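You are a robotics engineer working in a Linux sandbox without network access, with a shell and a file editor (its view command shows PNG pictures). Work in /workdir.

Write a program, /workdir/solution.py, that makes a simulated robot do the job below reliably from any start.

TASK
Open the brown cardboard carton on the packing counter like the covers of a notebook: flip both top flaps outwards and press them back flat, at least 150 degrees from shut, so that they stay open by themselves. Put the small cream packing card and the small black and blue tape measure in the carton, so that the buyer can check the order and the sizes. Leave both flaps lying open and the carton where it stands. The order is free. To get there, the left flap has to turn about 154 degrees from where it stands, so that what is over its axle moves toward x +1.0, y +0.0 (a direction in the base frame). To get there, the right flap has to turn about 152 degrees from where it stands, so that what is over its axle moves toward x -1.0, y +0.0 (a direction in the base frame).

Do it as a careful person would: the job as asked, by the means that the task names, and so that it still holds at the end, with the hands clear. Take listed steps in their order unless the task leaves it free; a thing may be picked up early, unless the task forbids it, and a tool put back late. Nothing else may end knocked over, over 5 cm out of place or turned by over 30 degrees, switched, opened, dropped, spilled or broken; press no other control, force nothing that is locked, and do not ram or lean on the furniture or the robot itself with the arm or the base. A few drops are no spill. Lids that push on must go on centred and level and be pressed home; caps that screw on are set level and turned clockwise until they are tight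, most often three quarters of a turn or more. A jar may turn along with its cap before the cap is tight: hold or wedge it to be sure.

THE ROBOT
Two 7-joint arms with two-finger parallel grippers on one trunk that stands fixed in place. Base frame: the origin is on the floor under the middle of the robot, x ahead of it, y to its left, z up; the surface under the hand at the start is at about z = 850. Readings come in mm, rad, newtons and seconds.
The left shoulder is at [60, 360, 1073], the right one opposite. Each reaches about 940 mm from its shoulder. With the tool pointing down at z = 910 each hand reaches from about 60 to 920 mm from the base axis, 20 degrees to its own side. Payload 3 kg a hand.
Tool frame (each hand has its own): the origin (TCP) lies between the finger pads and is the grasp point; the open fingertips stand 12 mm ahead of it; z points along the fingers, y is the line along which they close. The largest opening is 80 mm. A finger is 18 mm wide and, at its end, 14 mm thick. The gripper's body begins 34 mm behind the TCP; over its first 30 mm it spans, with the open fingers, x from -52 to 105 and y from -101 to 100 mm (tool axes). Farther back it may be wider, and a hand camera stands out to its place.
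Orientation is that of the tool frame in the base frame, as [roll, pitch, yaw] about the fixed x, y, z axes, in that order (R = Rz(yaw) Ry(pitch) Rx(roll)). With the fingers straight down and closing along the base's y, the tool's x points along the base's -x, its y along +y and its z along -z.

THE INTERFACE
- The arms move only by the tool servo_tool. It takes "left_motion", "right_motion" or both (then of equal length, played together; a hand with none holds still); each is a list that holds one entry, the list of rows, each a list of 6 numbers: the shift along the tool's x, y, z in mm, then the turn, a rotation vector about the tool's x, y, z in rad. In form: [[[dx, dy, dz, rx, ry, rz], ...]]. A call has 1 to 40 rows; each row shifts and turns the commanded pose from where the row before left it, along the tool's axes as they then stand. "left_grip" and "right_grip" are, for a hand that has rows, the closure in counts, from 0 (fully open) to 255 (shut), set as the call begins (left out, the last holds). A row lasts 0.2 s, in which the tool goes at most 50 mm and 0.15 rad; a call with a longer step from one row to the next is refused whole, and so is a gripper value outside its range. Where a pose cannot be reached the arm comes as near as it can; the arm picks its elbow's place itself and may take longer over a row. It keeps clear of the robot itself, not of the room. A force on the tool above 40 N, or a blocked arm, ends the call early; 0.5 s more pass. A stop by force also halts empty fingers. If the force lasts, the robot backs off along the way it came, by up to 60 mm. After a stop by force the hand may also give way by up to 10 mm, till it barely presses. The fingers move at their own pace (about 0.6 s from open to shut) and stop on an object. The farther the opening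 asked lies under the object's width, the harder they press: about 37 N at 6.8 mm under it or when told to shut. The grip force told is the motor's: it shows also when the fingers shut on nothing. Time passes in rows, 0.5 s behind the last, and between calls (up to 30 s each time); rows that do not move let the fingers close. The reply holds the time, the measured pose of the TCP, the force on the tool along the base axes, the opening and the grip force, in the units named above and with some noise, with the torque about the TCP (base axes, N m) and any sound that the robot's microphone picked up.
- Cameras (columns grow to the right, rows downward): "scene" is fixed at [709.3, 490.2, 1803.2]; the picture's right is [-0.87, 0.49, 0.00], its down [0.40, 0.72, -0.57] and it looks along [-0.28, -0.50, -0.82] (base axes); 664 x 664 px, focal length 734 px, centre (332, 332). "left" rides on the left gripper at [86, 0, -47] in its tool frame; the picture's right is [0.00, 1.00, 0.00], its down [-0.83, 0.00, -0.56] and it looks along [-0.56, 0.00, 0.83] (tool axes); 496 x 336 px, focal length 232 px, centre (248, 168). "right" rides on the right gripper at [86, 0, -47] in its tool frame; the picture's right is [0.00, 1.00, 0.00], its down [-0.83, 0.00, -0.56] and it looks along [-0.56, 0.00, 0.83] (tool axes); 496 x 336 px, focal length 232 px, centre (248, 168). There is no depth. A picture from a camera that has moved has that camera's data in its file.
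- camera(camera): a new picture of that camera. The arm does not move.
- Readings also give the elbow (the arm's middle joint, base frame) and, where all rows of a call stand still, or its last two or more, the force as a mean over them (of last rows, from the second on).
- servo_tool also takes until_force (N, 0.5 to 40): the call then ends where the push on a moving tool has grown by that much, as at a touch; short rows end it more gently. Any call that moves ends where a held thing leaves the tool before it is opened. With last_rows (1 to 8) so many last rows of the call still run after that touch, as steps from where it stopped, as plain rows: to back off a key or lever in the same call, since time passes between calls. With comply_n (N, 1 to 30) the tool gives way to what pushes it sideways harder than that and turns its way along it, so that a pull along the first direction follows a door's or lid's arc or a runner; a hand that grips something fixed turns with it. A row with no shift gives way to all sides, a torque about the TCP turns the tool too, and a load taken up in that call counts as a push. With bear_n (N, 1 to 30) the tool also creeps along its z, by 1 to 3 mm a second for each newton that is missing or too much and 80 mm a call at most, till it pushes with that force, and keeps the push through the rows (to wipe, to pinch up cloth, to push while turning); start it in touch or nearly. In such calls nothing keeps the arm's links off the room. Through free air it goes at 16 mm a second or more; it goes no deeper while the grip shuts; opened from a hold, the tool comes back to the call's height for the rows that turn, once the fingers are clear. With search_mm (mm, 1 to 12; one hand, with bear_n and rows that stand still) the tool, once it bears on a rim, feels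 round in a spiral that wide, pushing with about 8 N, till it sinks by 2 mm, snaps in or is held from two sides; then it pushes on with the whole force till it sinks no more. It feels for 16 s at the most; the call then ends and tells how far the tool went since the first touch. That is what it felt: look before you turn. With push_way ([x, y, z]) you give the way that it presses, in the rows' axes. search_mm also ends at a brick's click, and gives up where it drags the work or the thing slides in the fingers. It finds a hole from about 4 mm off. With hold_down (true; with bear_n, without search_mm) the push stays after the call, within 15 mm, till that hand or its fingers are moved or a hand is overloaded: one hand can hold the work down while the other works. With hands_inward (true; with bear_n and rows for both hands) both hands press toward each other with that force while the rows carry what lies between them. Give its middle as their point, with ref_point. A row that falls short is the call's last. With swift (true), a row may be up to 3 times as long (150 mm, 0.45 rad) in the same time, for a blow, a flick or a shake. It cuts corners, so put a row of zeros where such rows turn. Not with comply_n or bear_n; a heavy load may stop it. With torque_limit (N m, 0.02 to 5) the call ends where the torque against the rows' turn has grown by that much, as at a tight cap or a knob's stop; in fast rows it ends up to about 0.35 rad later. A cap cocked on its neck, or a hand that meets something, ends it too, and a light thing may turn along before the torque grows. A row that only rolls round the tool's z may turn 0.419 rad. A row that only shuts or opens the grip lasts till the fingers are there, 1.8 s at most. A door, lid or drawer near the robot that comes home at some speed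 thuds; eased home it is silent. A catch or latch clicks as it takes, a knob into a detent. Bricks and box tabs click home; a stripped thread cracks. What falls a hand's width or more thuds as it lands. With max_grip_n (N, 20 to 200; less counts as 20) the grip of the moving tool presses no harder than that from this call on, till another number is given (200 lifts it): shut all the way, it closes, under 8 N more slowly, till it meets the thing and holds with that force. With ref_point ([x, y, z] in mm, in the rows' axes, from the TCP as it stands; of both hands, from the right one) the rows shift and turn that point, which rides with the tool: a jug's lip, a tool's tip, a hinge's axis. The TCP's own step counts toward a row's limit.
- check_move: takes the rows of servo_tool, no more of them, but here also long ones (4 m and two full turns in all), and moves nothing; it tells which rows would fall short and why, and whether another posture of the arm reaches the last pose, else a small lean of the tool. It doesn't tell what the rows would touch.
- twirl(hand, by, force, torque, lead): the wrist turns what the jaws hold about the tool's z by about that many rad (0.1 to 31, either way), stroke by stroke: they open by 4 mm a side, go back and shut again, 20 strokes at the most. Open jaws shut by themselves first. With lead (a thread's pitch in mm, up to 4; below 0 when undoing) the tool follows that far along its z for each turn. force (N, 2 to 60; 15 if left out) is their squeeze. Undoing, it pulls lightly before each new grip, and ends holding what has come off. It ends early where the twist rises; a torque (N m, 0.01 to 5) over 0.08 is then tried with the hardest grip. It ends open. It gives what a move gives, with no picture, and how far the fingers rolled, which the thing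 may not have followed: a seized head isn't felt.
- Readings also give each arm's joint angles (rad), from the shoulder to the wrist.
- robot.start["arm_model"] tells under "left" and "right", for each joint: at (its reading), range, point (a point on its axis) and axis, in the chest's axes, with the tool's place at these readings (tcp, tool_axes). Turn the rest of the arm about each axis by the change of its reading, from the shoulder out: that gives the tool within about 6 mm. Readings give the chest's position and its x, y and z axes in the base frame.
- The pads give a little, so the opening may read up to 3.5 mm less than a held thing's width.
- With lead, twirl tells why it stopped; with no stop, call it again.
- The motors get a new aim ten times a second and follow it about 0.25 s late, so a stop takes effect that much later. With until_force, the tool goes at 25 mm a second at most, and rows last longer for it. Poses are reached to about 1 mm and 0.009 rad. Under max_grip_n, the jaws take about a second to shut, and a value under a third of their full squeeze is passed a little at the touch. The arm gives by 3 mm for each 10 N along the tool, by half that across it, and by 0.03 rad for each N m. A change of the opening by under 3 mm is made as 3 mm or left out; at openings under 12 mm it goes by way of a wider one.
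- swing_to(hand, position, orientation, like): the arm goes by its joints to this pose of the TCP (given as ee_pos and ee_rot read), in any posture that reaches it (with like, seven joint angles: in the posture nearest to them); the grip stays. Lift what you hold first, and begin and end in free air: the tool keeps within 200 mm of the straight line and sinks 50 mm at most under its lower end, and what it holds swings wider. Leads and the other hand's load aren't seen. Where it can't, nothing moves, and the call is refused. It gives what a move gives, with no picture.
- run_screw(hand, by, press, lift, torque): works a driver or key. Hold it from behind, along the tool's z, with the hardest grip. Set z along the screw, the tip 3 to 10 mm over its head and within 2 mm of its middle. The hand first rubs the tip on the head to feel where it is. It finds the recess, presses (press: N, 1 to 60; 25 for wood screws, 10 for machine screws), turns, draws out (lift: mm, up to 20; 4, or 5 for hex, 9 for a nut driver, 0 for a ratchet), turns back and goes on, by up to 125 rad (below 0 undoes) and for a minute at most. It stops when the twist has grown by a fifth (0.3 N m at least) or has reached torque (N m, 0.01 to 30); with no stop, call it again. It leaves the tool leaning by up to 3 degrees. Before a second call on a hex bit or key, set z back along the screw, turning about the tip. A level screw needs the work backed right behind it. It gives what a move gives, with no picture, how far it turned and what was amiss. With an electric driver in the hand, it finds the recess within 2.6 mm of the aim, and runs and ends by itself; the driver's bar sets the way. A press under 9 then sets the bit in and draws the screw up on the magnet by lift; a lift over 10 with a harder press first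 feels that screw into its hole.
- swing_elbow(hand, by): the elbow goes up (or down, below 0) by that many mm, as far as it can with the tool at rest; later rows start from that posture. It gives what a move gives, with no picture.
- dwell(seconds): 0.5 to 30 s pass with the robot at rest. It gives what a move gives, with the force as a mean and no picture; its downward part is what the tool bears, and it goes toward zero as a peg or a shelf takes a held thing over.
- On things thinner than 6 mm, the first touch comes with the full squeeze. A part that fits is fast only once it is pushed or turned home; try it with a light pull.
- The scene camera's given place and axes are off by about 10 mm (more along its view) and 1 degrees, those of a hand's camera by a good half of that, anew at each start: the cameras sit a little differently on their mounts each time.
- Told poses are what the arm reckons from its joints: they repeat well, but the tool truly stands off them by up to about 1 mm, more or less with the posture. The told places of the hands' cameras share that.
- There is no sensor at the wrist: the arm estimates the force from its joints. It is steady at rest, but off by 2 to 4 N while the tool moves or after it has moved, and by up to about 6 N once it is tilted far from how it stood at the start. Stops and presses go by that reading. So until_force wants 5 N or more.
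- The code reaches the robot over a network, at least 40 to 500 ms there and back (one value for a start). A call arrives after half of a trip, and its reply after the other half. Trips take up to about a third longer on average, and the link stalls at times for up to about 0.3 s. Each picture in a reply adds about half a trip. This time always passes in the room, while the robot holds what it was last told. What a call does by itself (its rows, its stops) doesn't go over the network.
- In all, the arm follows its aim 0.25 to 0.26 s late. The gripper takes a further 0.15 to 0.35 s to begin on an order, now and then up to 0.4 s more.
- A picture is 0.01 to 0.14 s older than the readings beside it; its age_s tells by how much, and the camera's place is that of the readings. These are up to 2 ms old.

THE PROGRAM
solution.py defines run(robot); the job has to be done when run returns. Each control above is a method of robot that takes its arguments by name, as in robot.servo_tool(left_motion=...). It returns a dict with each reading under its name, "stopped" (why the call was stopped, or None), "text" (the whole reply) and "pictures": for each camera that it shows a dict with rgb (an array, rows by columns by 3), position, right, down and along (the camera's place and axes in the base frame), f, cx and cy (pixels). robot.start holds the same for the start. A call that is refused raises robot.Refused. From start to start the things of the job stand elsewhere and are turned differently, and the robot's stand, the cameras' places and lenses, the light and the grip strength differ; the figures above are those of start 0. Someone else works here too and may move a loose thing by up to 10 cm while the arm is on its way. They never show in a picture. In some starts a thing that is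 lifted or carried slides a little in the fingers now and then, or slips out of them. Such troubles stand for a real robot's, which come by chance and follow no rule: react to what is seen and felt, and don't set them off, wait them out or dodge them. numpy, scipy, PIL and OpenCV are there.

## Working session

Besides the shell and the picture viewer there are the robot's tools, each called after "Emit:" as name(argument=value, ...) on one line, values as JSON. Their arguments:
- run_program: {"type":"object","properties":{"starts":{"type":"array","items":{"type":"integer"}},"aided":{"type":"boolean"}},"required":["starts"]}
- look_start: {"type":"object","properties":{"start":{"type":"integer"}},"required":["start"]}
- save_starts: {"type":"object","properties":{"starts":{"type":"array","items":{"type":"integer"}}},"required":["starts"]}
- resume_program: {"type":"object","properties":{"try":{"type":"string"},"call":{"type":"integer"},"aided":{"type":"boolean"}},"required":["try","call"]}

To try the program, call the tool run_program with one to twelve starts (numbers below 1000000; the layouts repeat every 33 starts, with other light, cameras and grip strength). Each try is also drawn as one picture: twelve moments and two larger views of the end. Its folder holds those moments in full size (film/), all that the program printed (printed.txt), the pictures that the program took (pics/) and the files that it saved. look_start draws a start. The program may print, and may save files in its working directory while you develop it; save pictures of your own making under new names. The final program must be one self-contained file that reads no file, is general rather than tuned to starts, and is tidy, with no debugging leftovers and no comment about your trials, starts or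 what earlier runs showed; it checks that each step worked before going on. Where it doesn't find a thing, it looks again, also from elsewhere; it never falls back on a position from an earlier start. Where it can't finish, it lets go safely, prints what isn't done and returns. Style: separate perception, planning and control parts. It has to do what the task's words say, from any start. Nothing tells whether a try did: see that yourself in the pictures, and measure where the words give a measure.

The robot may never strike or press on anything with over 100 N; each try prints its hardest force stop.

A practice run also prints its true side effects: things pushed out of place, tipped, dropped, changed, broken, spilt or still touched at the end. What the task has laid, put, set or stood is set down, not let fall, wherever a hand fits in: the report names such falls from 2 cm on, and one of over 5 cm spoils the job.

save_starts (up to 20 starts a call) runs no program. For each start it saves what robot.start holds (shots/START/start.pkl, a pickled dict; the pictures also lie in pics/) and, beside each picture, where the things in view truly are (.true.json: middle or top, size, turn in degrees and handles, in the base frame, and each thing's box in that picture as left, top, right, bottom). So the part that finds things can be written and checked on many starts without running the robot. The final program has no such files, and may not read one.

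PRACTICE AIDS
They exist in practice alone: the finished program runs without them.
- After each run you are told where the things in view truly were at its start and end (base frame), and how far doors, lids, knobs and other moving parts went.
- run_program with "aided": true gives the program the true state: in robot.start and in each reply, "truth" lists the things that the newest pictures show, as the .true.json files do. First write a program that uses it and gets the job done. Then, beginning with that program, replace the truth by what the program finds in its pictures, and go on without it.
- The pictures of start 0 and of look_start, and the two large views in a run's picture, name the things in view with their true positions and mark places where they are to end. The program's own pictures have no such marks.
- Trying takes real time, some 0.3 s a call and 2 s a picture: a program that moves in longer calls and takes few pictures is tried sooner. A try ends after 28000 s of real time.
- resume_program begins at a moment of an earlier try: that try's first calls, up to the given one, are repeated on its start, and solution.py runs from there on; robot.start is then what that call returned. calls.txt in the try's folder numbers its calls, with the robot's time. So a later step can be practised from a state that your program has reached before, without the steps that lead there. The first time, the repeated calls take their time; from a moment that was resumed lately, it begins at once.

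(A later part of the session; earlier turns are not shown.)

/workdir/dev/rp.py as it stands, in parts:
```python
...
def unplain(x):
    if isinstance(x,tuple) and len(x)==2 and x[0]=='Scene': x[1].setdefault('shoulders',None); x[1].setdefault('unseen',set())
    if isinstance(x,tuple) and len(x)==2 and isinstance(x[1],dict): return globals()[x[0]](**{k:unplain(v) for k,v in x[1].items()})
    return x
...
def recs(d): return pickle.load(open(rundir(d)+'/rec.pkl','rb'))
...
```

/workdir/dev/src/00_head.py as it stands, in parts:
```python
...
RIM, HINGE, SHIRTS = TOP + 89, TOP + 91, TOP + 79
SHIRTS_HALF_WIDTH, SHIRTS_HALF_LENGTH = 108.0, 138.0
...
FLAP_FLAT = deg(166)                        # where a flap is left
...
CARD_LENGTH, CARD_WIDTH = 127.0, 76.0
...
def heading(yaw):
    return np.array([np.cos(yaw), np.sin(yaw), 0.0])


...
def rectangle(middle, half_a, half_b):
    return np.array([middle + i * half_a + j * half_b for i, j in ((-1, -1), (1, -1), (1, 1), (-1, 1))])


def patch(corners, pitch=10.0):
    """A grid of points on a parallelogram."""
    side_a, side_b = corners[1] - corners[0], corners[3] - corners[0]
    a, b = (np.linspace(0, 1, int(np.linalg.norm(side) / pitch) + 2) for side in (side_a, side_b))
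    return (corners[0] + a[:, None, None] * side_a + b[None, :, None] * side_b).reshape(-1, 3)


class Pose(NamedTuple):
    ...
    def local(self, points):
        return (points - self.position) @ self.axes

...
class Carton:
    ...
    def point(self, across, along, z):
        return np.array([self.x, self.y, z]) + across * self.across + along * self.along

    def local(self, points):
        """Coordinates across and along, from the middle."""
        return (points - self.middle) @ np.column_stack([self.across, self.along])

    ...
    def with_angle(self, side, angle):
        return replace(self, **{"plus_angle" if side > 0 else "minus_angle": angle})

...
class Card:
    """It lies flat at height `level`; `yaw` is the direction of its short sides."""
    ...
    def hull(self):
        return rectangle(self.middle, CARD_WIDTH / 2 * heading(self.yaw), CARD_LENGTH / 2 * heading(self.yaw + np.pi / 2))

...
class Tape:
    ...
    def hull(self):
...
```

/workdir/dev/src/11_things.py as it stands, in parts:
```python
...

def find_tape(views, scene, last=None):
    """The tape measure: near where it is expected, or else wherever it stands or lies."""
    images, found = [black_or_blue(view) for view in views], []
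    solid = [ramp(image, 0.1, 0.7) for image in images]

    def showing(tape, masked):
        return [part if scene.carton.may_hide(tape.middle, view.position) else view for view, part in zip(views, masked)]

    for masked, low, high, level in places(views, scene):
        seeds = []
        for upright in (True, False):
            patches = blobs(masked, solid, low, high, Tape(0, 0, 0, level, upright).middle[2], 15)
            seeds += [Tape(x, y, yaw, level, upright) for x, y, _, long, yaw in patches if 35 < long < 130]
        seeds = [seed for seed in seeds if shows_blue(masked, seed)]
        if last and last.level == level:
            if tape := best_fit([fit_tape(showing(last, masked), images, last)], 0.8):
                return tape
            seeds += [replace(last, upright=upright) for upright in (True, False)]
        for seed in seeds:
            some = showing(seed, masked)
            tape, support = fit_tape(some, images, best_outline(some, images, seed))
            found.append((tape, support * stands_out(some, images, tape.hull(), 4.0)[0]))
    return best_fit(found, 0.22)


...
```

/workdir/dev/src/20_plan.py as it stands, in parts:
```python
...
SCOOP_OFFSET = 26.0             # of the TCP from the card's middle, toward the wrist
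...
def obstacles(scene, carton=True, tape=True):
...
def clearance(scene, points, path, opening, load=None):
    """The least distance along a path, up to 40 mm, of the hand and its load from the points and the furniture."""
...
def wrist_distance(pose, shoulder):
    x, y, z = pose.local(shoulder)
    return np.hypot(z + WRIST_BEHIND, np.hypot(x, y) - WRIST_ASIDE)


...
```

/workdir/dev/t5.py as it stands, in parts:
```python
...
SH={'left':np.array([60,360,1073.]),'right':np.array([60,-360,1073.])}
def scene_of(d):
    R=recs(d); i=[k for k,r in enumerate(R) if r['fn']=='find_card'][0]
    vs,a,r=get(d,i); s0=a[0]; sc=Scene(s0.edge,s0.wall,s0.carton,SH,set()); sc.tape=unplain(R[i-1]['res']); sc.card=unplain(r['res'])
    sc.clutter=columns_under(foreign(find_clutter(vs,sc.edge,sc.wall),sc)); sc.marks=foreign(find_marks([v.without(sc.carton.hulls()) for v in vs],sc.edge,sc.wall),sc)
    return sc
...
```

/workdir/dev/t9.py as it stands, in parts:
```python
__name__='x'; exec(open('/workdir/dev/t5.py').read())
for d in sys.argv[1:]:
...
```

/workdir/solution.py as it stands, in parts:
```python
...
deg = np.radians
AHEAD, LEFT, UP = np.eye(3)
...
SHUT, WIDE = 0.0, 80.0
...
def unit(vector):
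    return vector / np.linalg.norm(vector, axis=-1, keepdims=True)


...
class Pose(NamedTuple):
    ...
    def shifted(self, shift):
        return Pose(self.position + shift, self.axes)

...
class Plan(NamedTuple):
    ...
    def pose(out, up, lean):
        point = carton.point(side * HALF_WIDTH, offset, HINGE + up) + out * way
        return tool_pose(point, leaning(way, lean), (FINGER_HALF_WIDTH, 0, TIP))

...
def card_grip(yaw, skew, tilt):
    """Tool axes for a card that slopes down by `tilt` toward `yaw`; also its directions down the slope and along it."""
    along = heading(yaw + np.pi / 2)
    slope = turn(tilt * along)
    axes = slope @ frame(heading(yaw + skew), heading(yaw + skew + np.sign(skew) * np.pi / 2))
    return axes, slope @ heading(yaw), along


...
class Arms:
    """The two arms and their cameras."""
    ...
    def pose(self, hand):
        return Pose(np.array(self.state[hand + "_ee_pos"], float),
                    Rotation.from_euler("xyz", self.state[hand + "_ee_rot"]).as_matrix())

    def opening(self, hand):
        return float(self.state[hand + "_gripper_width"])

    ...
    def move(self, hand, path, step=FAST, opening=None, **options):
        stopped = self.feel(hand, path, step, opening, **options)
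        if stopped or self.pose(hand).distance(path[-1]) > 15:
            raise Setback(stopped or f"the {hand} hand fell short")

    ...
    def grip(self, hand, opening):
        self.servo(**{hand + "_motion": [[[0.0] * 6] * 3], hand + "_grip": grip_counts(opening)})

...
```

View /workdir/dev/a.png

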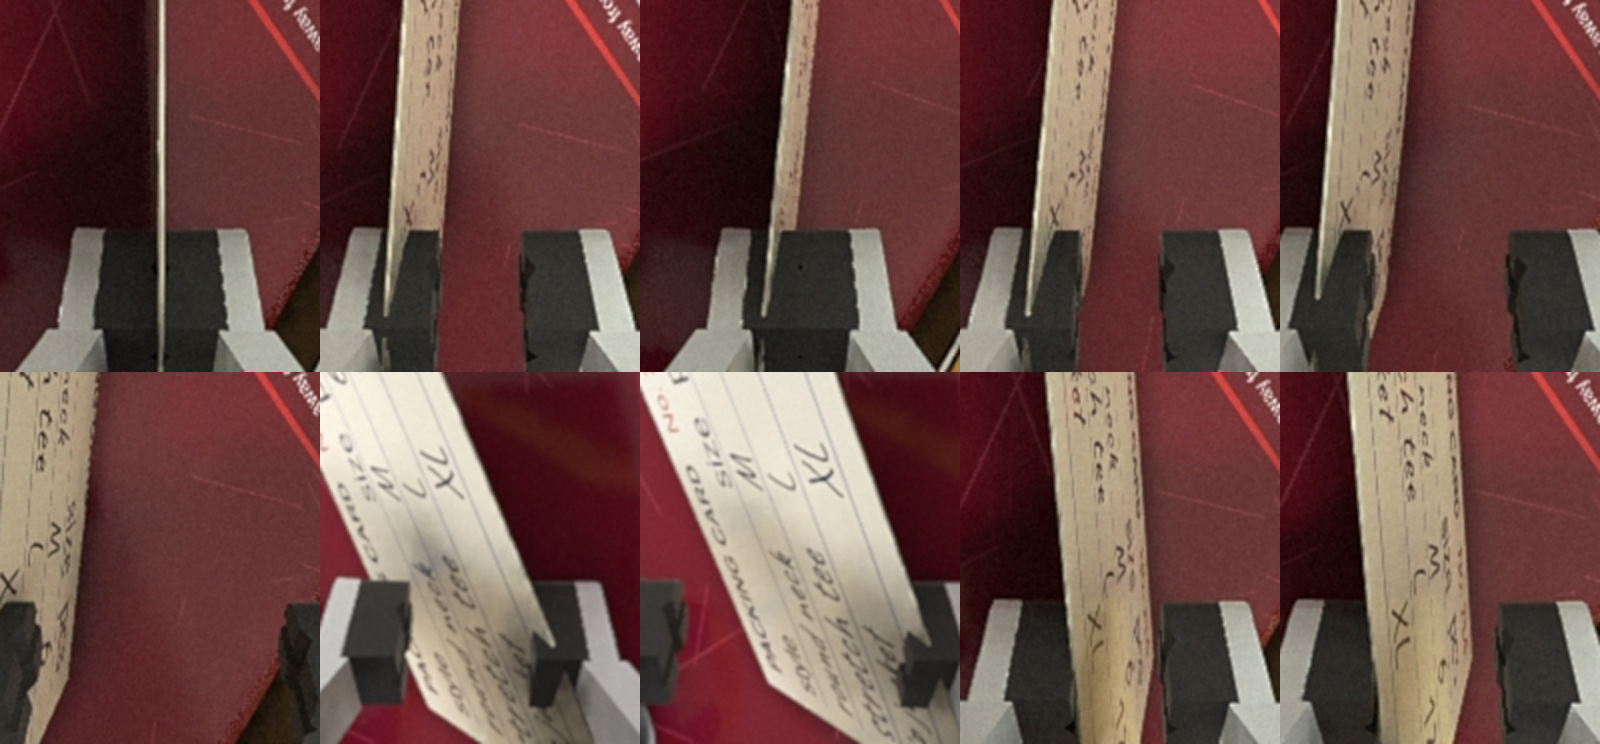

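```bash
cd /workdir/dev; cat > xl.py <<'E'
np.set_printoptions(precision=1, suppress=True, linewidth=200)
def card(robot):
    r=robot.camera(camera='right'); t=r['truth']; t={x['name']:x for x in (t.get('things',t) if isinstance(t,dict) else t)}
    return t.get('packing card')
def truth(robot,arms,tag):
    k=card(robot); h='right'
    print(tag,arms.pose(h).position,arms.state[h+'_ft_force'],arms.opening(h),k and (k['centre'],k['yaw'],k['tilt'],k['foot_top_z']))
def series(robot,arms,o,gap,depths,**opt):
    h='right'; p0=arms.pose(h); y=p0.axes[:,1]; s=unit(-UP+y*y[2]); n=y*np.sign(y[2])
    for d in depths:
        arms.move(h,[p0.shifted(s*((p0.position[2]-929)/-s[2]-(76-d)))],2.0,**opt)
        arms.grip(h,SHUT)
        arms.move(h,[arms.pose(h).shifted(gap*s/s[2])],2.0); a=card(robot); p=arms.pose(h); w=arms.opening(h)
        arms.grip(h,o); b=card(robot); m=np.array(b['centre'])-a['centre']
        print('w',w,'d %.0f'%(38-(a['centre']-p.position)@s),a['foot_top_z'],'-> n %.0f s %.0f side %.0f'%(m@n,m@s,m@np.cross(n,s)),'yaw',b['yaw']-a['yaw'],b['tilt'],b['foot_top_z'])
        if b['tilt']<20 or abs(m@n)>0.5*o or b['foot_top_z'][0]<928 or b['foot_top_z'][0]>931: break
E
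cat > x1.py <<'E'
def run(robot):
    arms=Arms(robot); truth(robot,arms,'start')
    series(robot,arms,14,2,[22]*15+[12]*15)
E
cat src/*.py xl.py x1.py > ../solution.py; cat ../runs/029_start9/calls.txt | tail -8;  cat ../runs/025_start12/calls.txt | sed -n 139,145p
```

```text
102 173.6 s servo_tool
103 173.8 s camera
104 175.7 s servo_tool
105 175.8 s camera
106 177.6 s servo_tool
107 177.7 s camera
108 179.4 s servo_tool
109 179.6 s camera
139 221.5 s servo_tool
140 222.9 s servo_tool
141 223.1 s camera
142 224.9 s servo_tool
143 225.1 s camera
144 226.8 s servo_tool
145 227.0 s camera
```

Emit:
resume_program(try="025_start12", call=143, aided=true)

```text
start 12: the program ran to its end; ended at 245 s after 19 calls; force stops 0; side effects: packing card was let fall 3 cm into its place; picture: runs/032_start12/film.png
truly, at the start (base frame, mm): left flap middle [684.0, -97.0, 952.0], turned to 10.8 degrees (shut 0.0, open 170.0); right flap middle [642.0, 20.0, 954.0], turned to 12.9 degrees (shut 0.0, open 170.0); packing card middle [560.0, -470.0, 850.0], turned -90.0 degrees; unsealed red-marked Brivenn t-shirt carton middle [663.0, -39.0, 895.0], turned 110.0 degrees; tape measure middle [706.0, 213.0, 883.0], turned 3.0 degrees; bagged t-shirt middle [660.0, -38.0, 917.0]
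truly, at the end (base frame, mm): left flap middle [724.0, -202.0, 954.0], turned to 166.8 degrees (shut 0.0, open 170.0); right flap middle [603.0, 125.0, 955.0], turned to 165.3 degrees (shut 0.0, open 170.0); packing card middle [742.0, 27.0, 930.0], turned -105.0 degrees; unsealed red-marked Brivenn t-shirt carton middle [663.0, -38.0, 895.0], turned 110.0 degrees; bagged t-shirt middle [663.0, -41.0, 917.0]; bagged t-shirt middle [666.0, -41.0, 892.0]; bagged t-shirt middle [669.0, -41.0, 867.0]; water bottle middle [950.0, 50.0, 956.0], turned -90.0 degrees; lid middle [950.0, 50.0, 1060.0], turned -90.0 degrees; top packing counter drawer middle [663.0, 0.0, 662.0], slid to 0.0 (shut 0.0, open 488.0); tape dispenser middle [960.0, -170.0, 886.0], turned -90.0 degrees; tumbler middle [950.0, 170.0, 896.0], turned -90.0 degrees; rubber stamp middle [730.0, -380.0, 889.0], turned -90.0 degrees; ink pad middle [910.0, -370.0, 858.0], turned -90.0 degrees; pen pot middle [960.0, 310.0, 899.0], turned -90.0 degrees
truly, parts that move: left flap turns from 0 (shut) to 170 (open) degrees: 10.8 at the start, 10.8 to 166.8 on the way, 166.8 at the end; right flap turns from 0 (shut) to 170 (open) degrees: 12.9 at the start, 12.9 to 165.3 on the way, 165.3 at the end; top packing counter drawer slides from 0 (shut) to 488 (open) mm: 0 at the start, 0 to 0 on the way, 0 at the end
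start [680.  -26.8 985.1] [-3.5, -0.4, -0.6] 14.2 ([702.0, -13.0, 958.0], -109.0, 50, [929.0, 988.0])
w 0.3 d 31 [927.0, 1016.0] -> n -3 s 14 side 2 yaw 5.0 48 [929.0, 986.0]
w 0.3 d 33 [927.0, 1021.0] -> n -7 s 18 side 8 yaw 15.0 42 [929.0, 981.0]
w 0.3 d 28 [923.0, 1020.0] -> n 1 s 48 side 35 yaw 0.0 0 [929.0, 931.0]
```

```bash
cd /workdir/dev; cat >> xl.py <<'E'
def series2(robot,arms,o,gap,level,n):
    h='right'; y=arms.pose(h).axes[:,1]; s=unit(-UP+y*y[2]); nn=y*np.sign(y[2])
    for i in range(n):
        k=card(robot); arms.move(h,[arms.pose(h).shifted((level+gap-k['foot_top_z'][0])*UP)],3.0); a=card(robot); p=arms.pose(h); w=arms.opening(h)
        arms.grip(h,o); b=card(robot); m=np.array(b['centre'])-a['centre']
        print('w',w,'d %.0f'%(38-(a['centre']-p.position)@s),a['foot_top_z'],'-> n %.0f s %.0f side %.0f'%(m@nn,m@s,m@np.cross(nn,s)),'yaw',b['yaw']-a['yaw'],b['tilt'],b['foot_top_z'])
        if b['tilt']<20 or abs(b['foot_top_z'][0]-level)>1: break
        arms.move(h,[p.shifted(s*(m@s))],2.0)
        arms.grip(h,SHUT)
E
cat > x1.py <<'E'
def run(robot):
    arms=Arms(robot); truth(robot,arms,'start')
    axes,_,_=card_grip(0.0,deg(30),deg(60))
    arms.move('right',[Pose(np.array([560,-480,935.]),axes)],20.0)
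    series2(robot,arms,14,2,850,15)
E
cat src/*.py xl.py x1.py > ../solution.py
```

```text
(no output)
```

Emit:
resume_program(try="024_start12", call=135, aided=true)

```text
start 12: the program ran to its end; ended at 306 s after 107 calls; force stops 0; side effects: packing slip is still touched; picture: runs/033_start12/film.png
truly, at the start (base frame, mm): left flap middle [684.0, -97.0, 952.0], turned to 10.8 degrees (shut 0.0, open 170.0); right flap middle [642.0, 20.0, 954.0], turned to 12.9 degrees (shut 0.0, open 170.0); packing card middle [560.0, -470.0, 850.0], turned -90.0 degrees; unsealed red-marked Brivenn t-shirt carton middle [663.0, -39.0, 895.0], turned 110.0 degrees; tape measure middle [706.0, 213.0, 883.0], turned 3.0 degrees; bagged t-shirt middle [660.0, -38.0, 917.0]
truly, at the end (base frame, mm): left flap middle [724.0, -202.0, 954.0], turned to 166.4 degrees (shut 0.0, open 170.0); right flap middle [602.0, 125.0, 956.0], turned to 164.9 degrees (shut 0.0, open 170.0); packing card middle [592.0, -453.0, 884.0], turned -90.0 degrees; unsealed red-marked Brivenn t-shirt carton middle [663.0, -38.0, 895.0], turned 110.0 degrees; tape measure middle [604.0, -126.0, 961.0], turned 20.0 degrees; rubber stamp middle [730.0, -380.0, 889.0], turned -90.0 degrees; calculator middle [570.0, -670.0, 860.0], turned -98.0 degrees; cash box key middle [806.0, -609.0, 886.0], turned to 0.0 degrees (shut 0.0, open 90.0); ink pad middle [910.0, -370.0, 858.0], turned -90.0 degrees; cash box lid middle [891.0, -610.0, 913.0], turned to -0.0 degrees (shut 0.0, open 105.0); cash box middle [890.0, -610.0, 880.0], turned 90.0 degrees; bagged t-shirt middle [661.0, -38.0, 917.0]; bagged t-shirt middle [663.0, -38.0, 892.0]
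truly, parts that move: left flap turns from 0 (shut) to 170 (open) degrees: 10.8 at the start, 10.8 to 166.4 on the way, 166.4 at the end; right flap turns from 0 (shut) to 170 (open) degrees: 12.9 at the start, 0.8 to 164.9 on the way, 164.9 at the end; top packing counter drawer slides from 0 (shut) to 488 (open) mm: 0 at the start, 0 to 0 on the way, 0 at the end; cash box key turns from 0 (shut) to 90 (open) degrees: 0 at the start, 0 to 0 on the way, 0 at the end; cash box lid turns from 0 (shut) to 105 (open) degrees: -0 at the start, -0 to -0 on the way, -0 at the end
start [ 546.9 -497.   966. ] [-4.4, -0.4, -2.9] 0.3 ([567.0, -470.0, 952.0], -88.0, 35, [928.0, 975.0])
w 0.3 d 13 [853.0, 923.0] -> n -3 s 5 side 0 yaw 0.0 56 [850.0, 913.0]
w 0.3 d 14 [851.0, 918.0] -> n -4 s 2 side -0 yaw 0.0 55 [850.0, 912.0]
w 0.3 d 14 [851.0, 919.0] -> n -4 s 2 side -0 yaw 0.0 55 [850.0, 913.0]
w 0.3 d 14 [851.0, 918.0] -> n -4 s 2 side -0 yaw 0.0 55 [850.0, 913.0]
w 0.3 d 14 [852.0, 919.0] -> n -4 s 2 side -0 yaw 0.0 56 [850.0, 913.0]
w 0.3 d 15 [852.0, 919.0] -> n -5 s 2 side -0 yaw 0.0 56 [850.0, 913.0]
w 0.3 d 13 [852.0, 918.0] -> n -4 s 1 side -0 yaw 0.0 56 [850.0, 913.0]
w 0.3 d 13 [853.0, 919.0] -> n -4 s 2 side -0 yaw 1.0 56 [850.0, 913.0]
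w 0.3 d 13 [852.0, 919.0] -> n -3 s 2 side -0 yaw 1.0 56 [850.0, 913.0]
w 0.3 d 12 [852.0, 919.0] -> n -3 s 2 side -0 yaw 1.0 56 [850.0, 913.0]
w 0.3 d 11 [852.0, 919.0] -> n -4 s 1 side -0 yaw 0.0 56 [850.0, 913.0]
w 0.3 d 10 [852.0, 919.0] -> n -3 s 2 side -0 yaw 0.0 56 [850.0, 913.0]
w 0.3 d 10 [852.0, 920.0] -> n -5 s 2 side -0 yaw 0.0 56 [850.0, 913.0]
w 0.3 d 9 [852.0, 919.0] -> n -4 s 2 side -0 yaw 0.0 56 [850.0, 913.0]
w 0.3 d 9 [852.0, 919.0] -> n -4 s 2 side -0 yaw 0.0 56 [850.0, 913.0]
```

```bash
cd /workdir/dev; cat > t10.py <<'E'
__name__='x'; exec(open('/workdir/dev/t5.py').read())
def lay(scene,skew,tilt,opening=16):
    carton=scene.carton
    points=np.concatenate([obstacles(scene),patch(rectangle(carton.point(0,0,SHIRTS),SHIRTS_HALF_WIDTH*carton.across,SHIRTS_HALF_LENGTH*carton.along),15)])
    out=[]
    for yaw,across,along in itertools.product(deg(np.arange(0,360,15)),(0,-25,25),(0,-35,35,-65,65,-80,80,-95,95,-110,110)):
        goal = Card(*carton.point(across, along, 0)[:2], carton.yaw + yaw, SHIRTS)
        loc=np.abs(carton.local(goal.hull()))
        margin = np.min([SHIRTS_HALF_WIDTH, SHIRTS_HALF_LENGTH+25] - loc)
        apart = np.linalg.norm((patch(goal.hull())[:, None] - scene.tape.hull())[..., :2], axis=2).min()
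        if margin<5 or apart<15: continue
        axes, slope, sideways = card_grip(goal.yaw, skew, tilt)
        foot = goal.middle + CARD_WIDTH / 2 * heading(goal.yaw) - np.sign(skew) * SCOOP_OFFSET * sideways
        down = Pose(foot - (CARD_WIDTH - 11) * slope, axes)
        r=wrist_distance(down,SH['right'])
        if not 230<r<700: continue
        room=clearance(scene,points,[down],opening)
        if room>0: out.append((round(room),round(np.degrees(yaw)),across,along,round(r),round(np.degrees(np.arctan2(axes[1,2],axes[0,2])))))
    return sorted(out,reverse=True)
if __name__=='x' and len(sys.argv)>1:
  for d in sys.argv[1:]:
    sc=scene_of(d); R=recs(d)
    sc.carton=sc.carton.with_angle(1,FLAP_FLAT).with_angle(-1,FLAP_FLAT); sc.tape=unplain([r for r in R if r['fn']=='find_tape' and r['res']][-1]['res'])
    print(d,'yaw %.0f'%np.degrees(sc.carton.yaw),'tape',sc.carton.local(sc.tape.middle))
    for tilt in (30,35,40,45,50):
        print('  ',tilt,*[(s,lay(sc,deg(s),deg(tilt))[:1]) for s in (30,-40,46)])
E
time python3 t10.py 024_start12 024_start9 024_start4 024_start25 024_start3
```

```text
024_start12 yaw -70 tape [ 64.4 -85.1]
   30 (30, []) (-40, []) (46, [])
   35 (30, []) (-40, []) (46, [])
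   40 (30, []) (-40, []) (46, [])
   45 (30, []) (-40, []) (46, [])
   50 (30, [(7, 90, 25, 95, 579, 62)]) (-40, [(5, 165, -25, -80, 367, 42)]) (46, [(4, 15, -25, -65, 387, 3)])
024_start9 yaw 19 tape [-63.6 107.8]
   30 (30, []) (-40, []) (46, [])
   35 (30, []) (-40, []) (46, [])
   40 (30, []) (-40, []) (46, [])
   45 (30, [(2, 15, 0, -80, 426, 73)]) (-40, [(0, 90, 25, -65, 422, 59)]) (46, [])
   50 (30, [(8, 30, -25, -65, 450, 91)]) (-40, [(6, 90, 25, -65, 424, 56)]) (46, [(4, 15, -25, -65, 437, 92)])
024_start4 yaw -3 tape [60.5 82.2]
   30 (30, []) (-40, []) (46, [])
   35 (30, []) (-40, []) (46, [])
   40 (30, []) (-40, []) (46, [])
   45 (30, [(5, 90, 25, -65, 572, 126)]) (-40, [(0, 90, 25, -65, 365, 37)]) (46, [])
   50 (30, [(15, 90, 25, -65, 579, 129)]) (-40, [(6, 90, 25, -65, 368, 35)]) (46, [(5, 105, -25, -80, 633, 160)])
024_start25 yaw 74 tape [58.  80.8]
   30 (30, []) (-40, []) (46, [])
   35 (30, []) (-40, []) (46, [])
   40 (30, []) (-40, []) (46, [])
   45 (30, [(2, 195, -25, 80, 545, -52)]) (-40, []) (46, [])
   50 (30, [(10, 195, -25, 80, 534, -49)]) (-40, [(5, 75, 25, -80, 663, 96)]) (46, [(4, 195, -25, 65, 492, -33)])
024_start3 yaw 2 tape [-60.6 106. ]
   30 (30, []) (-40, []) (46, [])
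   35 (30, []) (-40, []) (46, [])
   40 (30, []) (-40, []) (46, [])
   45 (30, [(5, 90, 25, -65, 662, 131)]) (-40, [(0, 90, 25, -65, 428, 42)]) (46, [])
   50 (30, [(15, 90, 25, -65, 668, 134)]) (-40, [(6, 90, 25, -65, 430, 40)]) (46, [(5, 90, -25, -65, 680, 150)])
real	1m2.347s
user	1m4.072s
sys	0m2.190s
```

```bash
cd /workdir/dev; cat >> xl.py <<'E'
def series3(robot,arms,o,gap,spots,level=929):
    h='right'; p0=arms.pose(h); y=p0.axes[:,1]; s=unit(-UP+y*y[2]); nn=y*np.sign(y[2])
    for sp in spots:
        arms.move(h,[p0.shifted(np.array([*sp,0.]))],10.0)
        k=card(robot); arms.move(h,[arms.pose(h).shifted((level+gap-k['foot_top_z'][0])*UP)],3.0); a=card(robot); p=arms.pose(h); w=arms.opening(h)
        arms.grip(h,o); b=card(robot); m=np.array(b['centre'])-a['centre']
        print(sp,'w',w,'d %.0f'%(38-(a['centre']-p.position)@s),a['foot_top_z'],'-> n %.0f s %.0f side %.0f'%(m@nn,m@s,m@np.cross(nn,s)),'yaw',b['yaw']-a['yaw'],b['tilt'],b['foot_top_z'])
        if b['tilt']<15 or abs(b['foot_top_z'][0]-level)>2: break
        arms.move(h,[p.shifted(s*(m@s))],2.0)
        arms.grip(h,SHUT)
        arms.move(h,[arms.pose(h).shifted(10*UP)],5.0)
E
cat > x1.py <<'E'
def run(robot):
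    arms=Arms(robot); truth(robot,arms,'start')
    series3(robot,arms,14,2,[(-40+4*i,-20+2*i) for i in range(11)])
E
cat src/*.py xl.py x1.py > ../solution.py
```

```text
(no output)
```

Emit:
resume_program(try="024_start12", call=138, aided=true)

```text
start 12: the program ran to its end; ended at 256 s after 34 calls; force stops 0; side effects: none; picture: runs/034_start12/film.png
truly, at the start (base frame, mm): left flap middle [684.0, -97.0, 952.0], turned to 10.8 degrees (shut 0.0, open 170.0); right flap middle [642.0, 20.0, 954.0], turned to 12.9 degrees (shut 0.0, open 170.0); packing card middle [560.0, -470.0, 850.0], turned -90.0 degrees; unsealed red-marked Brivenn t-shirt carton middle [663.0, -39.0, 895.0], turned 110.0 degrees; tape measure middle [706.0, 213.0, 883.0], turned 3.0 degrees; bagged t-shirt middle [660.0, -38.0, 917.0]
truly, at the end (base frame, mm): left flap middle [730.0, -198.0, 952.0], turned to 168.8 degrees (shut 0.0, open 170.0); right flap middle [609.0, 130.0, 953.0], turned to 167.5 degrees (shut 0.0, open 170.0); packing card middle [702.0, -58.0, 930.0], turned -99.0 degrees; unsealed red-marked Brivenn t-shirt carton middle [670.0, -34.0, 895.0], turned 110.0 degrees; tape measure middle [618.0, -122.0, 961.0], turned 22.0 degrees; bagged t-shirt middle [673.0, -26.0, 917.0]; bagged t-shirt middle [681.0, -29.0, 892.0]; bagged t-shirt middle [684.0, -29.0, 867.0]; lid middle [950.0, 50.0, 1060.0], turned -90.0 degrees; water bottle middle [950.0, 50.0, 956.0], turned -90.0 degrees; top packing counter drawer middle [663.0, 0.0, 662.0], slid to 0.0 (shut 0.0, open 488.0); tape dispenser middle [960.0, -170.0, 886.0], turned -90.0 degrees; rubber stamp middle [730.0, -380.0, 889.0], turned -90.0 degrees; tumbler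 middle [950.0, 170.0, 896.0], turned -90.0 degrees; ink pad middle [910.0, -370.0, 858.0], turned -90.0 degrees
truly, parts that move: left flap turns from 0 (shut) to 170 (open) degrees: 10.8 at the start, 10.8 to 168.8 on the way, 168.8 at the end; right flap turns from 0 (shut) to 170 (open) degrees: 12.9 at the start, 12.9 to 167.5 on the way, 167.5 at the end; top packing counter drawer slides from 0 (shut) to 488 (open) mm: 0 at the start, 0 to 0 on the way, 0 at the end
start [680.7 -27.6 998.8] [-2.5, 0.0, -0.5] 0.3 ([702.0, -9.0, 977.0], -113.0, 60, [941.0, 1012.0])
(-40, -20) w 0.3 d 13 [931.0, 1001.0] -> n 1 s 8 side -1 yaw -8.0 52 [929.0, 990.0]
(-36, -18) w 0.3 d 20 [932.0, 1002.0] -> n 9 s 19 side -9 yaw -10.0 43 [929.0, 982.0]
(-32, -16) w 0.0 d 1 [929.0, 1016.0] -> n 11 s 28 side -13 yaw 23.0 39 [929.0, 977.0]
(-28, -14) w 0.0 d -50 [929.0, 930.0] -> n 0 s 0 side 0 yaw 0.0 0 [929.0, 930.0]
```

```bash
cd /workdir/dev; cat > x1.py <<'E'
def run(robot):
    arms=Arms(robot); h='right'; p0=arms.pose(h)
    def things():
        r=robot.camera(camera='right'); t=r['truth']; t=t.get('things',t) if isinstance(t,dict) else t
        k=[x for x in t if x['name']=='packing card'][0]; s=max([x for x in t if 'bagged' in x['name']],key=lambda x:x['centre'][2]); return k,s
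    k,s=things(); print(s)
    for sp in [(0,0),(-20,-10),(-40,-20),(-60,-30)]:
        arms.move(h,[p0.shifted(np.array([*sp,0.]))],10.0); print(sp)
        for dz in (3,6,8,10,12,14):
            arms.move(h,[p0.shifted(np.array([*sp,-dz]))],2.0); r=robot.dwell(seconds=0.5); k,s=things()
            print('  ',k['foot_top_z'],k['tilt'],r['right_mean force'],s['centre'],s['top_z'])
        arms.move(h,[p0.shifted(np.array([*sp,0.]))],10.0)
E
cat src/*.py xl.py x1.py > ../solution.py
```

```text
(no output)
```

Emit:
resume_program(try="024_start12", call=138, aided=true)

```text
start 12: the program ran to its end; ended at 290 s after 81 calls; force stops 0; side effects: packing slip is still touched; picture: runs/035_start12/film.png
truly, at the start (base frame, mm): left flap middle [684.0, -97.0, 952.0], turned to 10.8 degrees (shut 0.0, open 170.0); right flap middle [642.0, 20.0, 954.0], turned to 12.9 degrees (shut 0.0, open 170.0); packing card middle [560.0, -470.0, 850.0], turned -90.0 degrees; unsealed red-marked Brivenn t-shirt carton middle [663.0, -39.0, 895.0], turned 110.0 degrees; tape measure middle [706.0, 213.0, 883.0], turned 3.0 degrees; bagged t-shirt middle [660.0, -38.0, 917.0]
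truly, at the end (base frame, mm): left flap middle [724.0, -202.0, 954.0], turned to 166.5 degrees (shut 0.0, open 170.0); right flap middle [603.0, 125.0, 956.0], turned to 165.0 degrees (shut 0.0, open 170.0); packing card middle [642.0, -39.0, 977.0], turned -113.0 degrees; unsealed red-marked Brivenn t-shirt carton middle [663.0, -38.0, 895.0], turned 110.0 degrees; tape measure middle [603.0, -131.0, 961.0], turned 18.0 degrees; bagged t-shirt middle [661.0, -39.0, 917.0]; bagged t-shirt middle [664.0, -39.0, 892.0]; bagged t-shirt middle [667.0, -39.0, 867.0]; top packing counter drawer middle [663.0, 0.0, 662.0], slid to 0.0 (shut 0.0, open 488.0); water bottle middle [950.0, 50.0, 956.0], turned -90.0 degrees; lid middle [950.0, 50.0, 1060.0], turned -90.0 degrees; rubber stamp middle [730.0, -380.0, 889.0], turned -90.0 degrees; tape dispenser middle [960.0, -170.0, 886.0], turned -90.0 degrees; tumbler middle [950.0, 170.0, 896.0], turned -90.0 degrees; ink pad middle [910.0, -370.0, 858.0], turned -90.0 degrees
truly, parts that move: left flap turns from 0 (shut) to 170 (open) degrees: 10.8 at the start, 10.8 to 166.5 on the way, 166.5 at the end; right flap turns from 0 (shut) to 170 (open) degrees: 12.9 at the start, 12.9 to 165 on the way, 165 at the end; top packing counter drawer slides from 0 (shut) to 488 (open) mm: 0 at the start, 0 to 0 on the way, 0 at the end
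{'name': 'bagged t-shirt', 'centre': [661.0, -38.0, 917.0], 'corners': [[502.0, 10.0, 909.0], [563.0, -174.0, 922.0], [824.0, -89.0, 908.0], [759.0, 99.0, 909.0]], 'top_z': 930.0}
(0, 0)
   [939.0, 1009.0] 60 [-2.33, -0.09, 0.05] [661.0, -38.0, 917.0] 930.0
   [935.0, 1006.0] 60 [-2.8, 0.67, -0.52] [661.0, -38.0, 917.0] 930.0
   [933.0, 1004.0] 60 [-2.62, 0.38, -0.59] [661.0, -38.0, 917.0] 930.0
   [932.0, 1002.0] 60 [-2.85, 0.15, -1.13] [661.0, -38.0, 917.0] 930.0
   [930.0, 1001.0] 60 [-3.0, 0.2, -0.73] [661.0, -38.0, 917.0] 930.0
   [928.0, 998.0] 60 [-2.93, 0.82, 0.71] [661.0, -39.0, 917.0] 930.0
(-20, -10)
   [938.0, 1009.0] 60 [-2.59, 1.77, -1.02] [661.0, -38.0, 917.0] 930.0
   [936.0, 1006.0] 60 [-2.55, 1.02, -1.63] [661.0, -38.0, 917.0] 930.0
   [934.0, 1005.0] 60 [-2.88, 0.91, -2.43] [661.0, -38.0, 917.0] 930.0
   [931.0, 1001.0] 60 [-1.96, 1.12, -2.01] [661.0, -38.0, 917.0] 930.0
   [930.0, 1000.0] 60 [-2.19, 1.1, -1.51] [661.0, -38.0, 917.0] 930.0
   [927.0, 999.0] 61 [-3.18, 2.28, 0.28] [661.0, -39.0, 917.0] 930.0
(-40, -20)
   [938.0, 1010.0] 61 [-2.01, 0.66, -1.4] [661.0, -39.0, 917.0] 930.0
   [936.0, 1006.0] 60 [-1.99, 0.05, -1.91] [661.0, -39.0, 917.0] 930.0
   [934.0, 1005.0] 60 [-1.13, -0.02, -1.69] [661.0, -39.0, 917.0] 930.0
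   [931.0, 1002.0] 61 [-1.87, 0.25, -0.98] [661.0, -39.0, 917.0] 930.0
   [930.0, 1001.0] 61 [-1.3, 0.29, -1.14] [661.0, -39.0, 917.0] 930.0
   [929.0, 999.0] 60 [-2.14, 0.61, -0.84] [661.0, -39.0, 917.0] 930.0
(-60, -30)
   [939.0, 1009.0] 60 [-1.32, 0.27, -0.92] [661.0, -39.0, 917.0] 930.0
   [935.0, 1006.0] 60 [-2.01, 0.5, -1.14] [661.0, -39.0, 917.0] 930.0
   [934.0, 1005.0] 61 [-1.44, 0.72, -1.37] [661.0, -39.0, 917.0] 930.0
   [931.0, 1002.0] 60 [-1.28, 0.73, -2.17] [661.0, -39.0, 917.0] 930.0
   [929.0, 1001.0] 61 [-2.02, 0.3, -2.07] [661.0, -39.0, 917.0] 930.0
   [928.0, 999.0] 60 [-2.56, 0.42, -1.67] [661.0, -39.0, 917.0] 930.0
```

```bash
cd /workdir/dev; cat > x1.py <<'E'
import os
def run(robot):
    arms=Arms(robot); h='right'
    arms.move(h,[arms.pose(h).shifted(-3*UP)],2.0); truth(robot,arms,'before')
    arms.grip(h,14); truth(robot,arms,14)
    arms.grip(h,30); truth(robot,arms,30)
E
cat src/*.py xl.py x1.py > ../solution.py; python3 -c "import mujoco; print(mujoco.__version__)"; pip list 2>/dev/null | head -40
```

```text
3.10.0
```

Emit:
resume_program(try="024_start12", call=138, aided=true)

```text
start 12: the program ran to its end; ended at 223 s after 6 calls; force stops 0; side effects: none; picture: runs/036_start12/film.png
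truly, at the start (base frame, mm): left flap middle [684.0, -97.0, 952.0], turned to 10.8 degrees (shut 0.0, open 170.0); right flap middle [642.0, 20.0, 954.0], turned to 12.9 degrees (shut 0.0, open 170.0); packing card middle [560.0, -470.0, 850.0], turned -90.0 degrees; unsealed red-marked Brivenn t-shirt carton middle [663.0, -39.0, 895.0], turned 110.0 degrees; tape measure middle [706.0, 213.0, 883.0], turned 3.0 degrees; bagged t-shirt middle [660.0, -38.0, 917.0]
truly, at the end (base frame, mm): left flap middle [724.0, -202.0, 954.0], turned to 166.4 degrees (shut 0.0, open 170.0); right flap middle [602.0, 125.0, 956.0], turned to 164.9 degrees (shut 0.0, open 170.0); packing card middle [705.0, 8.0, 930.0], turned -102.0 degrees; unsealed red-marked Brivenn t-shirt carton middle [663.0, -38.0, 895.0], turned 110.0 degrees; tape measure middle [604.0, -126.0, 961.0], turned 20.0 degrees; bagged t-shirt middle [661.0, -38.0, 917.0]; bagged t-shirt middle [663.0, -38.0, 892.0]; bagged t-shirt middle [666.0, -38.0, 867.0]; water bottle middle [950.0, 50.0, 956.0], turned -90.0 degrees; lid middle [950.0, 50.0, 1060.0], turned -90.0 degrees; top packing counter drawer middle [663.0, 0.0, 662.0], slid to 0.0 (shut 0.0, open 488.0); tape dispenser middle [960.0, -170.0, 886.0], turned -90.0 degrees; tumbler middle [950.0, 170.0, 896.0], turned -90.0 degrees; rubber stamp middle [730.0, -380.0, 889.0], turned -90.0 degrees; ink pad middle [910.0, -370.0, 858.0], turned -90.0 degrees
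truly, parts that move: left flap turns from 0 (shut) to 170 (open) degrees: 10.8 at the start, 10.8 to 166.4 on the way, 166.4 at the end; right flap turns from 0 (shut) to 170 (open) degrees: 12.9 at the start, 12.9 to 164.9 on the way, 164.9 at the end; top packing counter drawer slides from 0 (shut) to 488 (open) mm: 0 at the start, 0 to 0 on the way, 0 at the end
before [680.2 -27.2 995.5] [-3.2, -0.1, -0.3] 0.3 ([702.0, -9.0, 974.0], -113.0, 60, [938.0, 1009.0])
14 [680.2 -27.3 995.6] [-3.3, 0.1, -0.3] 14.2 ([716.0, 8.0, 957.0], -103.0, 45, [929.0, 985.0])
30 [680.2 -27.3 995.6] [-3.3, 0.0, -0.4] 30.4 ([705.0, 8.0, 930.0], -102.0, 0, [929.0, 930.0])
```

```bash
mkdir -p /workdir/dev/toy; cd /workdir/dev/toy; cat > a.py <<'E'
import mujoco,numpy as np,sys
from scipy.spatial.transform import Rotation as R
def model(kind,dt=0.002,tc=0.004):
    if kind=='3d': flex='<flexcomp name="s" type="grid" count="4 5 2" spacing="0.068 0.068 0.016" pos="0 0 0.0125" radius="0.0045" dim="3" mass="0.18"><elasticity young="2e4" poisson="0.2" damping="0.002"/><contact selfcollide="none" internal="false" friction="0.8" solref="%g 1"/></flexcomp>'%tc
    elif kind=='tri': flex='<flexcomp name="s" type="grid" count="4 5 2" spacing="0.068 0.068 0.016" pos="0 0 0.0125" radius="0.0045" dim="3" mass="0.18" dof="trilinear"><elasticity young="2e4" poisson="0.2" damping="0.002"/><contact selfcollide="none" internal="false" friction="0.8" solref="%g 1"/></flexcomp>'%tc
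    else: flex='<flexcomp name="s" type="grid" count="4 5 1" spacing="0.065 0.065 0.016" pos="0 0 0.0125" radius="0.0125" dim="2" mass="0.18"><edge equality="true"/><contact selfcollide="none" internal="false" friction="0.8" solref="%g 1"/></flexcomp>'%tc
    return mujoco.MjModel.from_xml_string(f'''<mujoco><option timestep="{dt}" cone="elliptic" impratio="10" integrator="implicitfast"/>
<default><geom solref="{tc} 1"/></default><worldbody><geom type="plane" size="1 1 .1"/>{flex}
<body name="c"><freejoint name="c"/><geom type="box" size=".038 .0635 .0005" mass="0.005" friction="0.6"/></body></worldbody></mujoco>''')
rng=np.random.default_rng(0)
for kind in ('3d','tri','2d'):
  try: m=model(kind)
  except Exception as e: print(kind,e); continue
  d=mujoco.MjData(m); a=m.joint('c').qposadr[0]; v=m.joint('c').dofadr[0]
  d.qpos[a:a+3]=[0.5,0,0.001]
  for _ in range(300): mujoco.mj_step(m,d)
  q0=d.qpos.copy(); top=d.flexvert_xpos[:,2].max()+m.flex_radius[0]; print(kind,'top',top)
  for tilt in (75,60,45,30,15):
    out=[]
    for i in range(40):
        mujoco.mj_resetData(m,d); d.qpos[:]=q0
        r=R.from_euler('zyz',[rng.normal()*.03,np.radians(tilt),rng.uniform(0,6.28)]); c=r.apply([[x,y,0] for x in(-.038,.038) for y in(-.0635,.0635)])
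        d.qpos[a:a+3]=[*rng.uniform(-.025,.025,2),top+0.003-c[:,2].min()]; d.qpos[a+3:a+7]=r.as_quat()[[3,0,1,2]]
        z0=d.qpos[a+2]; e=0
        for _ in range(200):
            mujoco.mj_step(m,d); e=max(e,d.qpos[a+2]-z0+d.qvel[v:v+3]@d.qvel[v:v+3]/2/9.81)
        out.append((e*1000,(d.qpos[a+2]-top)*1000))
    out=np.array(out); print('  ',tilt,'gain mm',np.round(np.sort(out[:,0])[-5:],1),'end',np.round(np.sort(out[:,1])[[0,1,-2,-1]],1))
E
timeout 500 python3 a.py 2>&1 | grep -v "^$" | head -40
```

```text
WARNING: Nan, Inf or huge value in QACC at DOF 8. The simulation is unstable. Time = 0.0120.
WARNING: Nan, Inf or huge value in QACC at DOF 11. The simulation is unstable. Time = 0.0040.
WARNING: Nan, Inf or huge value in QACC at DOF 9. The simulation is unstable. Time = 0.0040.
WARNING: Nan, Inf or huge value in QACC at DOF 9. The simulation is unstable. Time = 0.0040.
WARNING: Nan, Inf or huge value in QACC at DOF 9. The simulation is unstable. Time = 0.0040.
WARNING: Nan, Inf or huge value in QACC at DOF 9. The simulation is unstable. Time = 0.0040.
WARNING: Nan, Inf or huge value in QACC at DOF 9. The simulation is unstable. Time = 0.0040.
WARNING: Nan, Inf or huge value in QACC at DOF 9. The simulation is unstable. Time = 0.0040.
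WARNING: Nan, Inf or huge value in QACC at DOF 9. The simulation is unstable. Time = 0.0040.
WARNING: Nan, Inf or huge value in QACC at DOF 9. The simulation is unstable. Time = 0.0040.
WARNING: Nan, Inf or huge value in QACC at DOF 9. The simulation is unstable. Time = 0.0040.
WARNING: Nan, Inf or huge value in QACC at DOF 9. The simulation is unstable. Time = 0.0040.
WARNING: Nan, Inf or huge value in QACC at DOF 8. The simulation is unstable. Time = 0.0040.
WARNING: Nan, Inf or huge value in QACC at DOF 9. The simulation is unstable. Time = 0.0040.
WARNING: Nan, Inf or huge value in QACC at DOF 9. The simulation is unstable. Time = 0.0040.
WARNING: Nan, Inf or huge value in QACC at DOF 9. The simulation is unstable. Time = 0.0040.
WARNING: Nan, Inf or huge value in QACC at DOF 9. The simulation is unstable. Time = 0.0040.
WARNING: Nan, Inf or huge value in QACC at DOF 9. The simulation is unstable. Time = 0.0040.
WARNING: Nan, Inf or huge value in QACC at DOF 9. The simulation is unstable. Time = 0.0040.
WARNING: Nan, Inf or huge value in QACC at DOF 9. The simulation is unstable. Time = 0.0040.
WARNING: Nan, Inf or huge value in QACC at DOF 9. The simulation is unstable. Time = 0.0040.
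WARNING: Nan, Inf or huge value in QACC at DOF 9. The simulation is unstable. Time = 0.0040.
WARNING: Nan, Inf or huge value in QACC at DOF 9. The simulation is unstable. Time = 0.0040.
WARNING: Nan, Inf or huge value in QACC at DOF 9. The simulation is unstable. Time = 0.0040.
WARNING: Nan, Inf or huge value in QACC at DOF 9. The simulation is unstable. Time = 0.0040.
WARNING: Nan, Inf or huge value in QACC at DOF 9. The simulation is unstable. Time = 0.0040.
WARNING: Nan, Inf or huge value in QACC at DOF 9. The simulation is unstable. Time = 0.0040.
WARNING: Nan, Inf or huge value in QACC at DOF 9. The simulation is unstable. Time = 0.0040.
WARNING: Nan, Inf or huge value in QACC at DOF 9. The simulation is unstable. Time = 0.0040.
WARNING: Nan, Inf or huge value in QACC at DOF 9. The simulation is unstable. Time = 0.0040.
WARNING: Nan, Inf or huge value in QACC at DOF 9. The simulation is unstable. Time = 0.0040.
WARNING: Nan, Inf or huge value in QACC at DOF 9. The simulation is unstable. Time = 0.0040.
WARNING: Nan, Inf or huge value in QACC at DOF 9. The simulation is unstable. Time = 0.0040.
WARNING: Nan, Inf or huge value in QACC at DOF 9. The simulation is unstable. Time = 0.0040.
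WARNING: Nan, Inf or huge value in QACC at DOF 9. The simulation is unstable. Time = 0.0040.
WARNING: Nan, Inf or huge value in QACC at DOF 9. The simulation is unstable. Time = 0.0040.
WARNING: Nan, Inf or huge value in QACC at DOF 9. The simulation is unstable. Time = 0.0040.
WARNING: Nan, Inf or huge value in QACC at DOF 9. The simulation is unstable. Time = 0.0040.
WARNING: Nan, Inf or huge value in QACC at DOF 9. The simulation is unstable. Time = 0.0040.
WARNING: Nan, Inf or huge value in QACC at DOF 9. The simulation is unstable. Time = 0.0040.
```

```bash
cd /workdir/dev/toy; sed -i 's/young="2e4" poisson="0.2" damping="0.002"/young="4e3" poisson="0.2" damping="0.0005"/g' a.py; timeout 550 python3 a.py 2>&1 | grep -v "^$" | uniq -w 20 | head -40; rm -f MUJOCO_LOG.TXT
```

```text
3d top 0.024937987361756474
   75 gain mm [0.  0.  0.  4.  4.7] end [ 0.5  0.5 33.  33.2]
   60 gain mm [ 2.7 19.8 21.1 22.  22.1] end [ 0.5  0.5 53.7 54.7]
   45 gain mm [ 3.7  6.3  7.1 11.6 18. ] end [ 0.5  0.5 37.4 41. ]
   30 gain mm [10.2 11.3 14.8 22.  24.1] end [ 0.5  0.5 37.3 40.3]
   15 gain mm [ 0.   0.   0.   6.  34.7] end [ 0.5  0.5 13.  44.1]
tri top 0.024899356102318117
   75 gain mm [0. 0. 0. 0. 0.] end [0.5 0.5 0.5 0.5]
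   60 gain mm [0. 0. 0. 0. 0.] end [0.5 0.5 0.5 0.5]
   45 gain mm [0. 0. 0. 0. 0.] end [0.5 0.5 0.5 0.5]
   30 gain mm [0. 0. 0. 0. 0.] end [0.5 0.5 0.5 0.5]
   15 gain mm [0. 0. 0. 0. 0.] end [0.5 0.5 0.5 0.5]
2d XML Error: Spacing must be larger than geometry size
Element 'flexcomp', line 2
```

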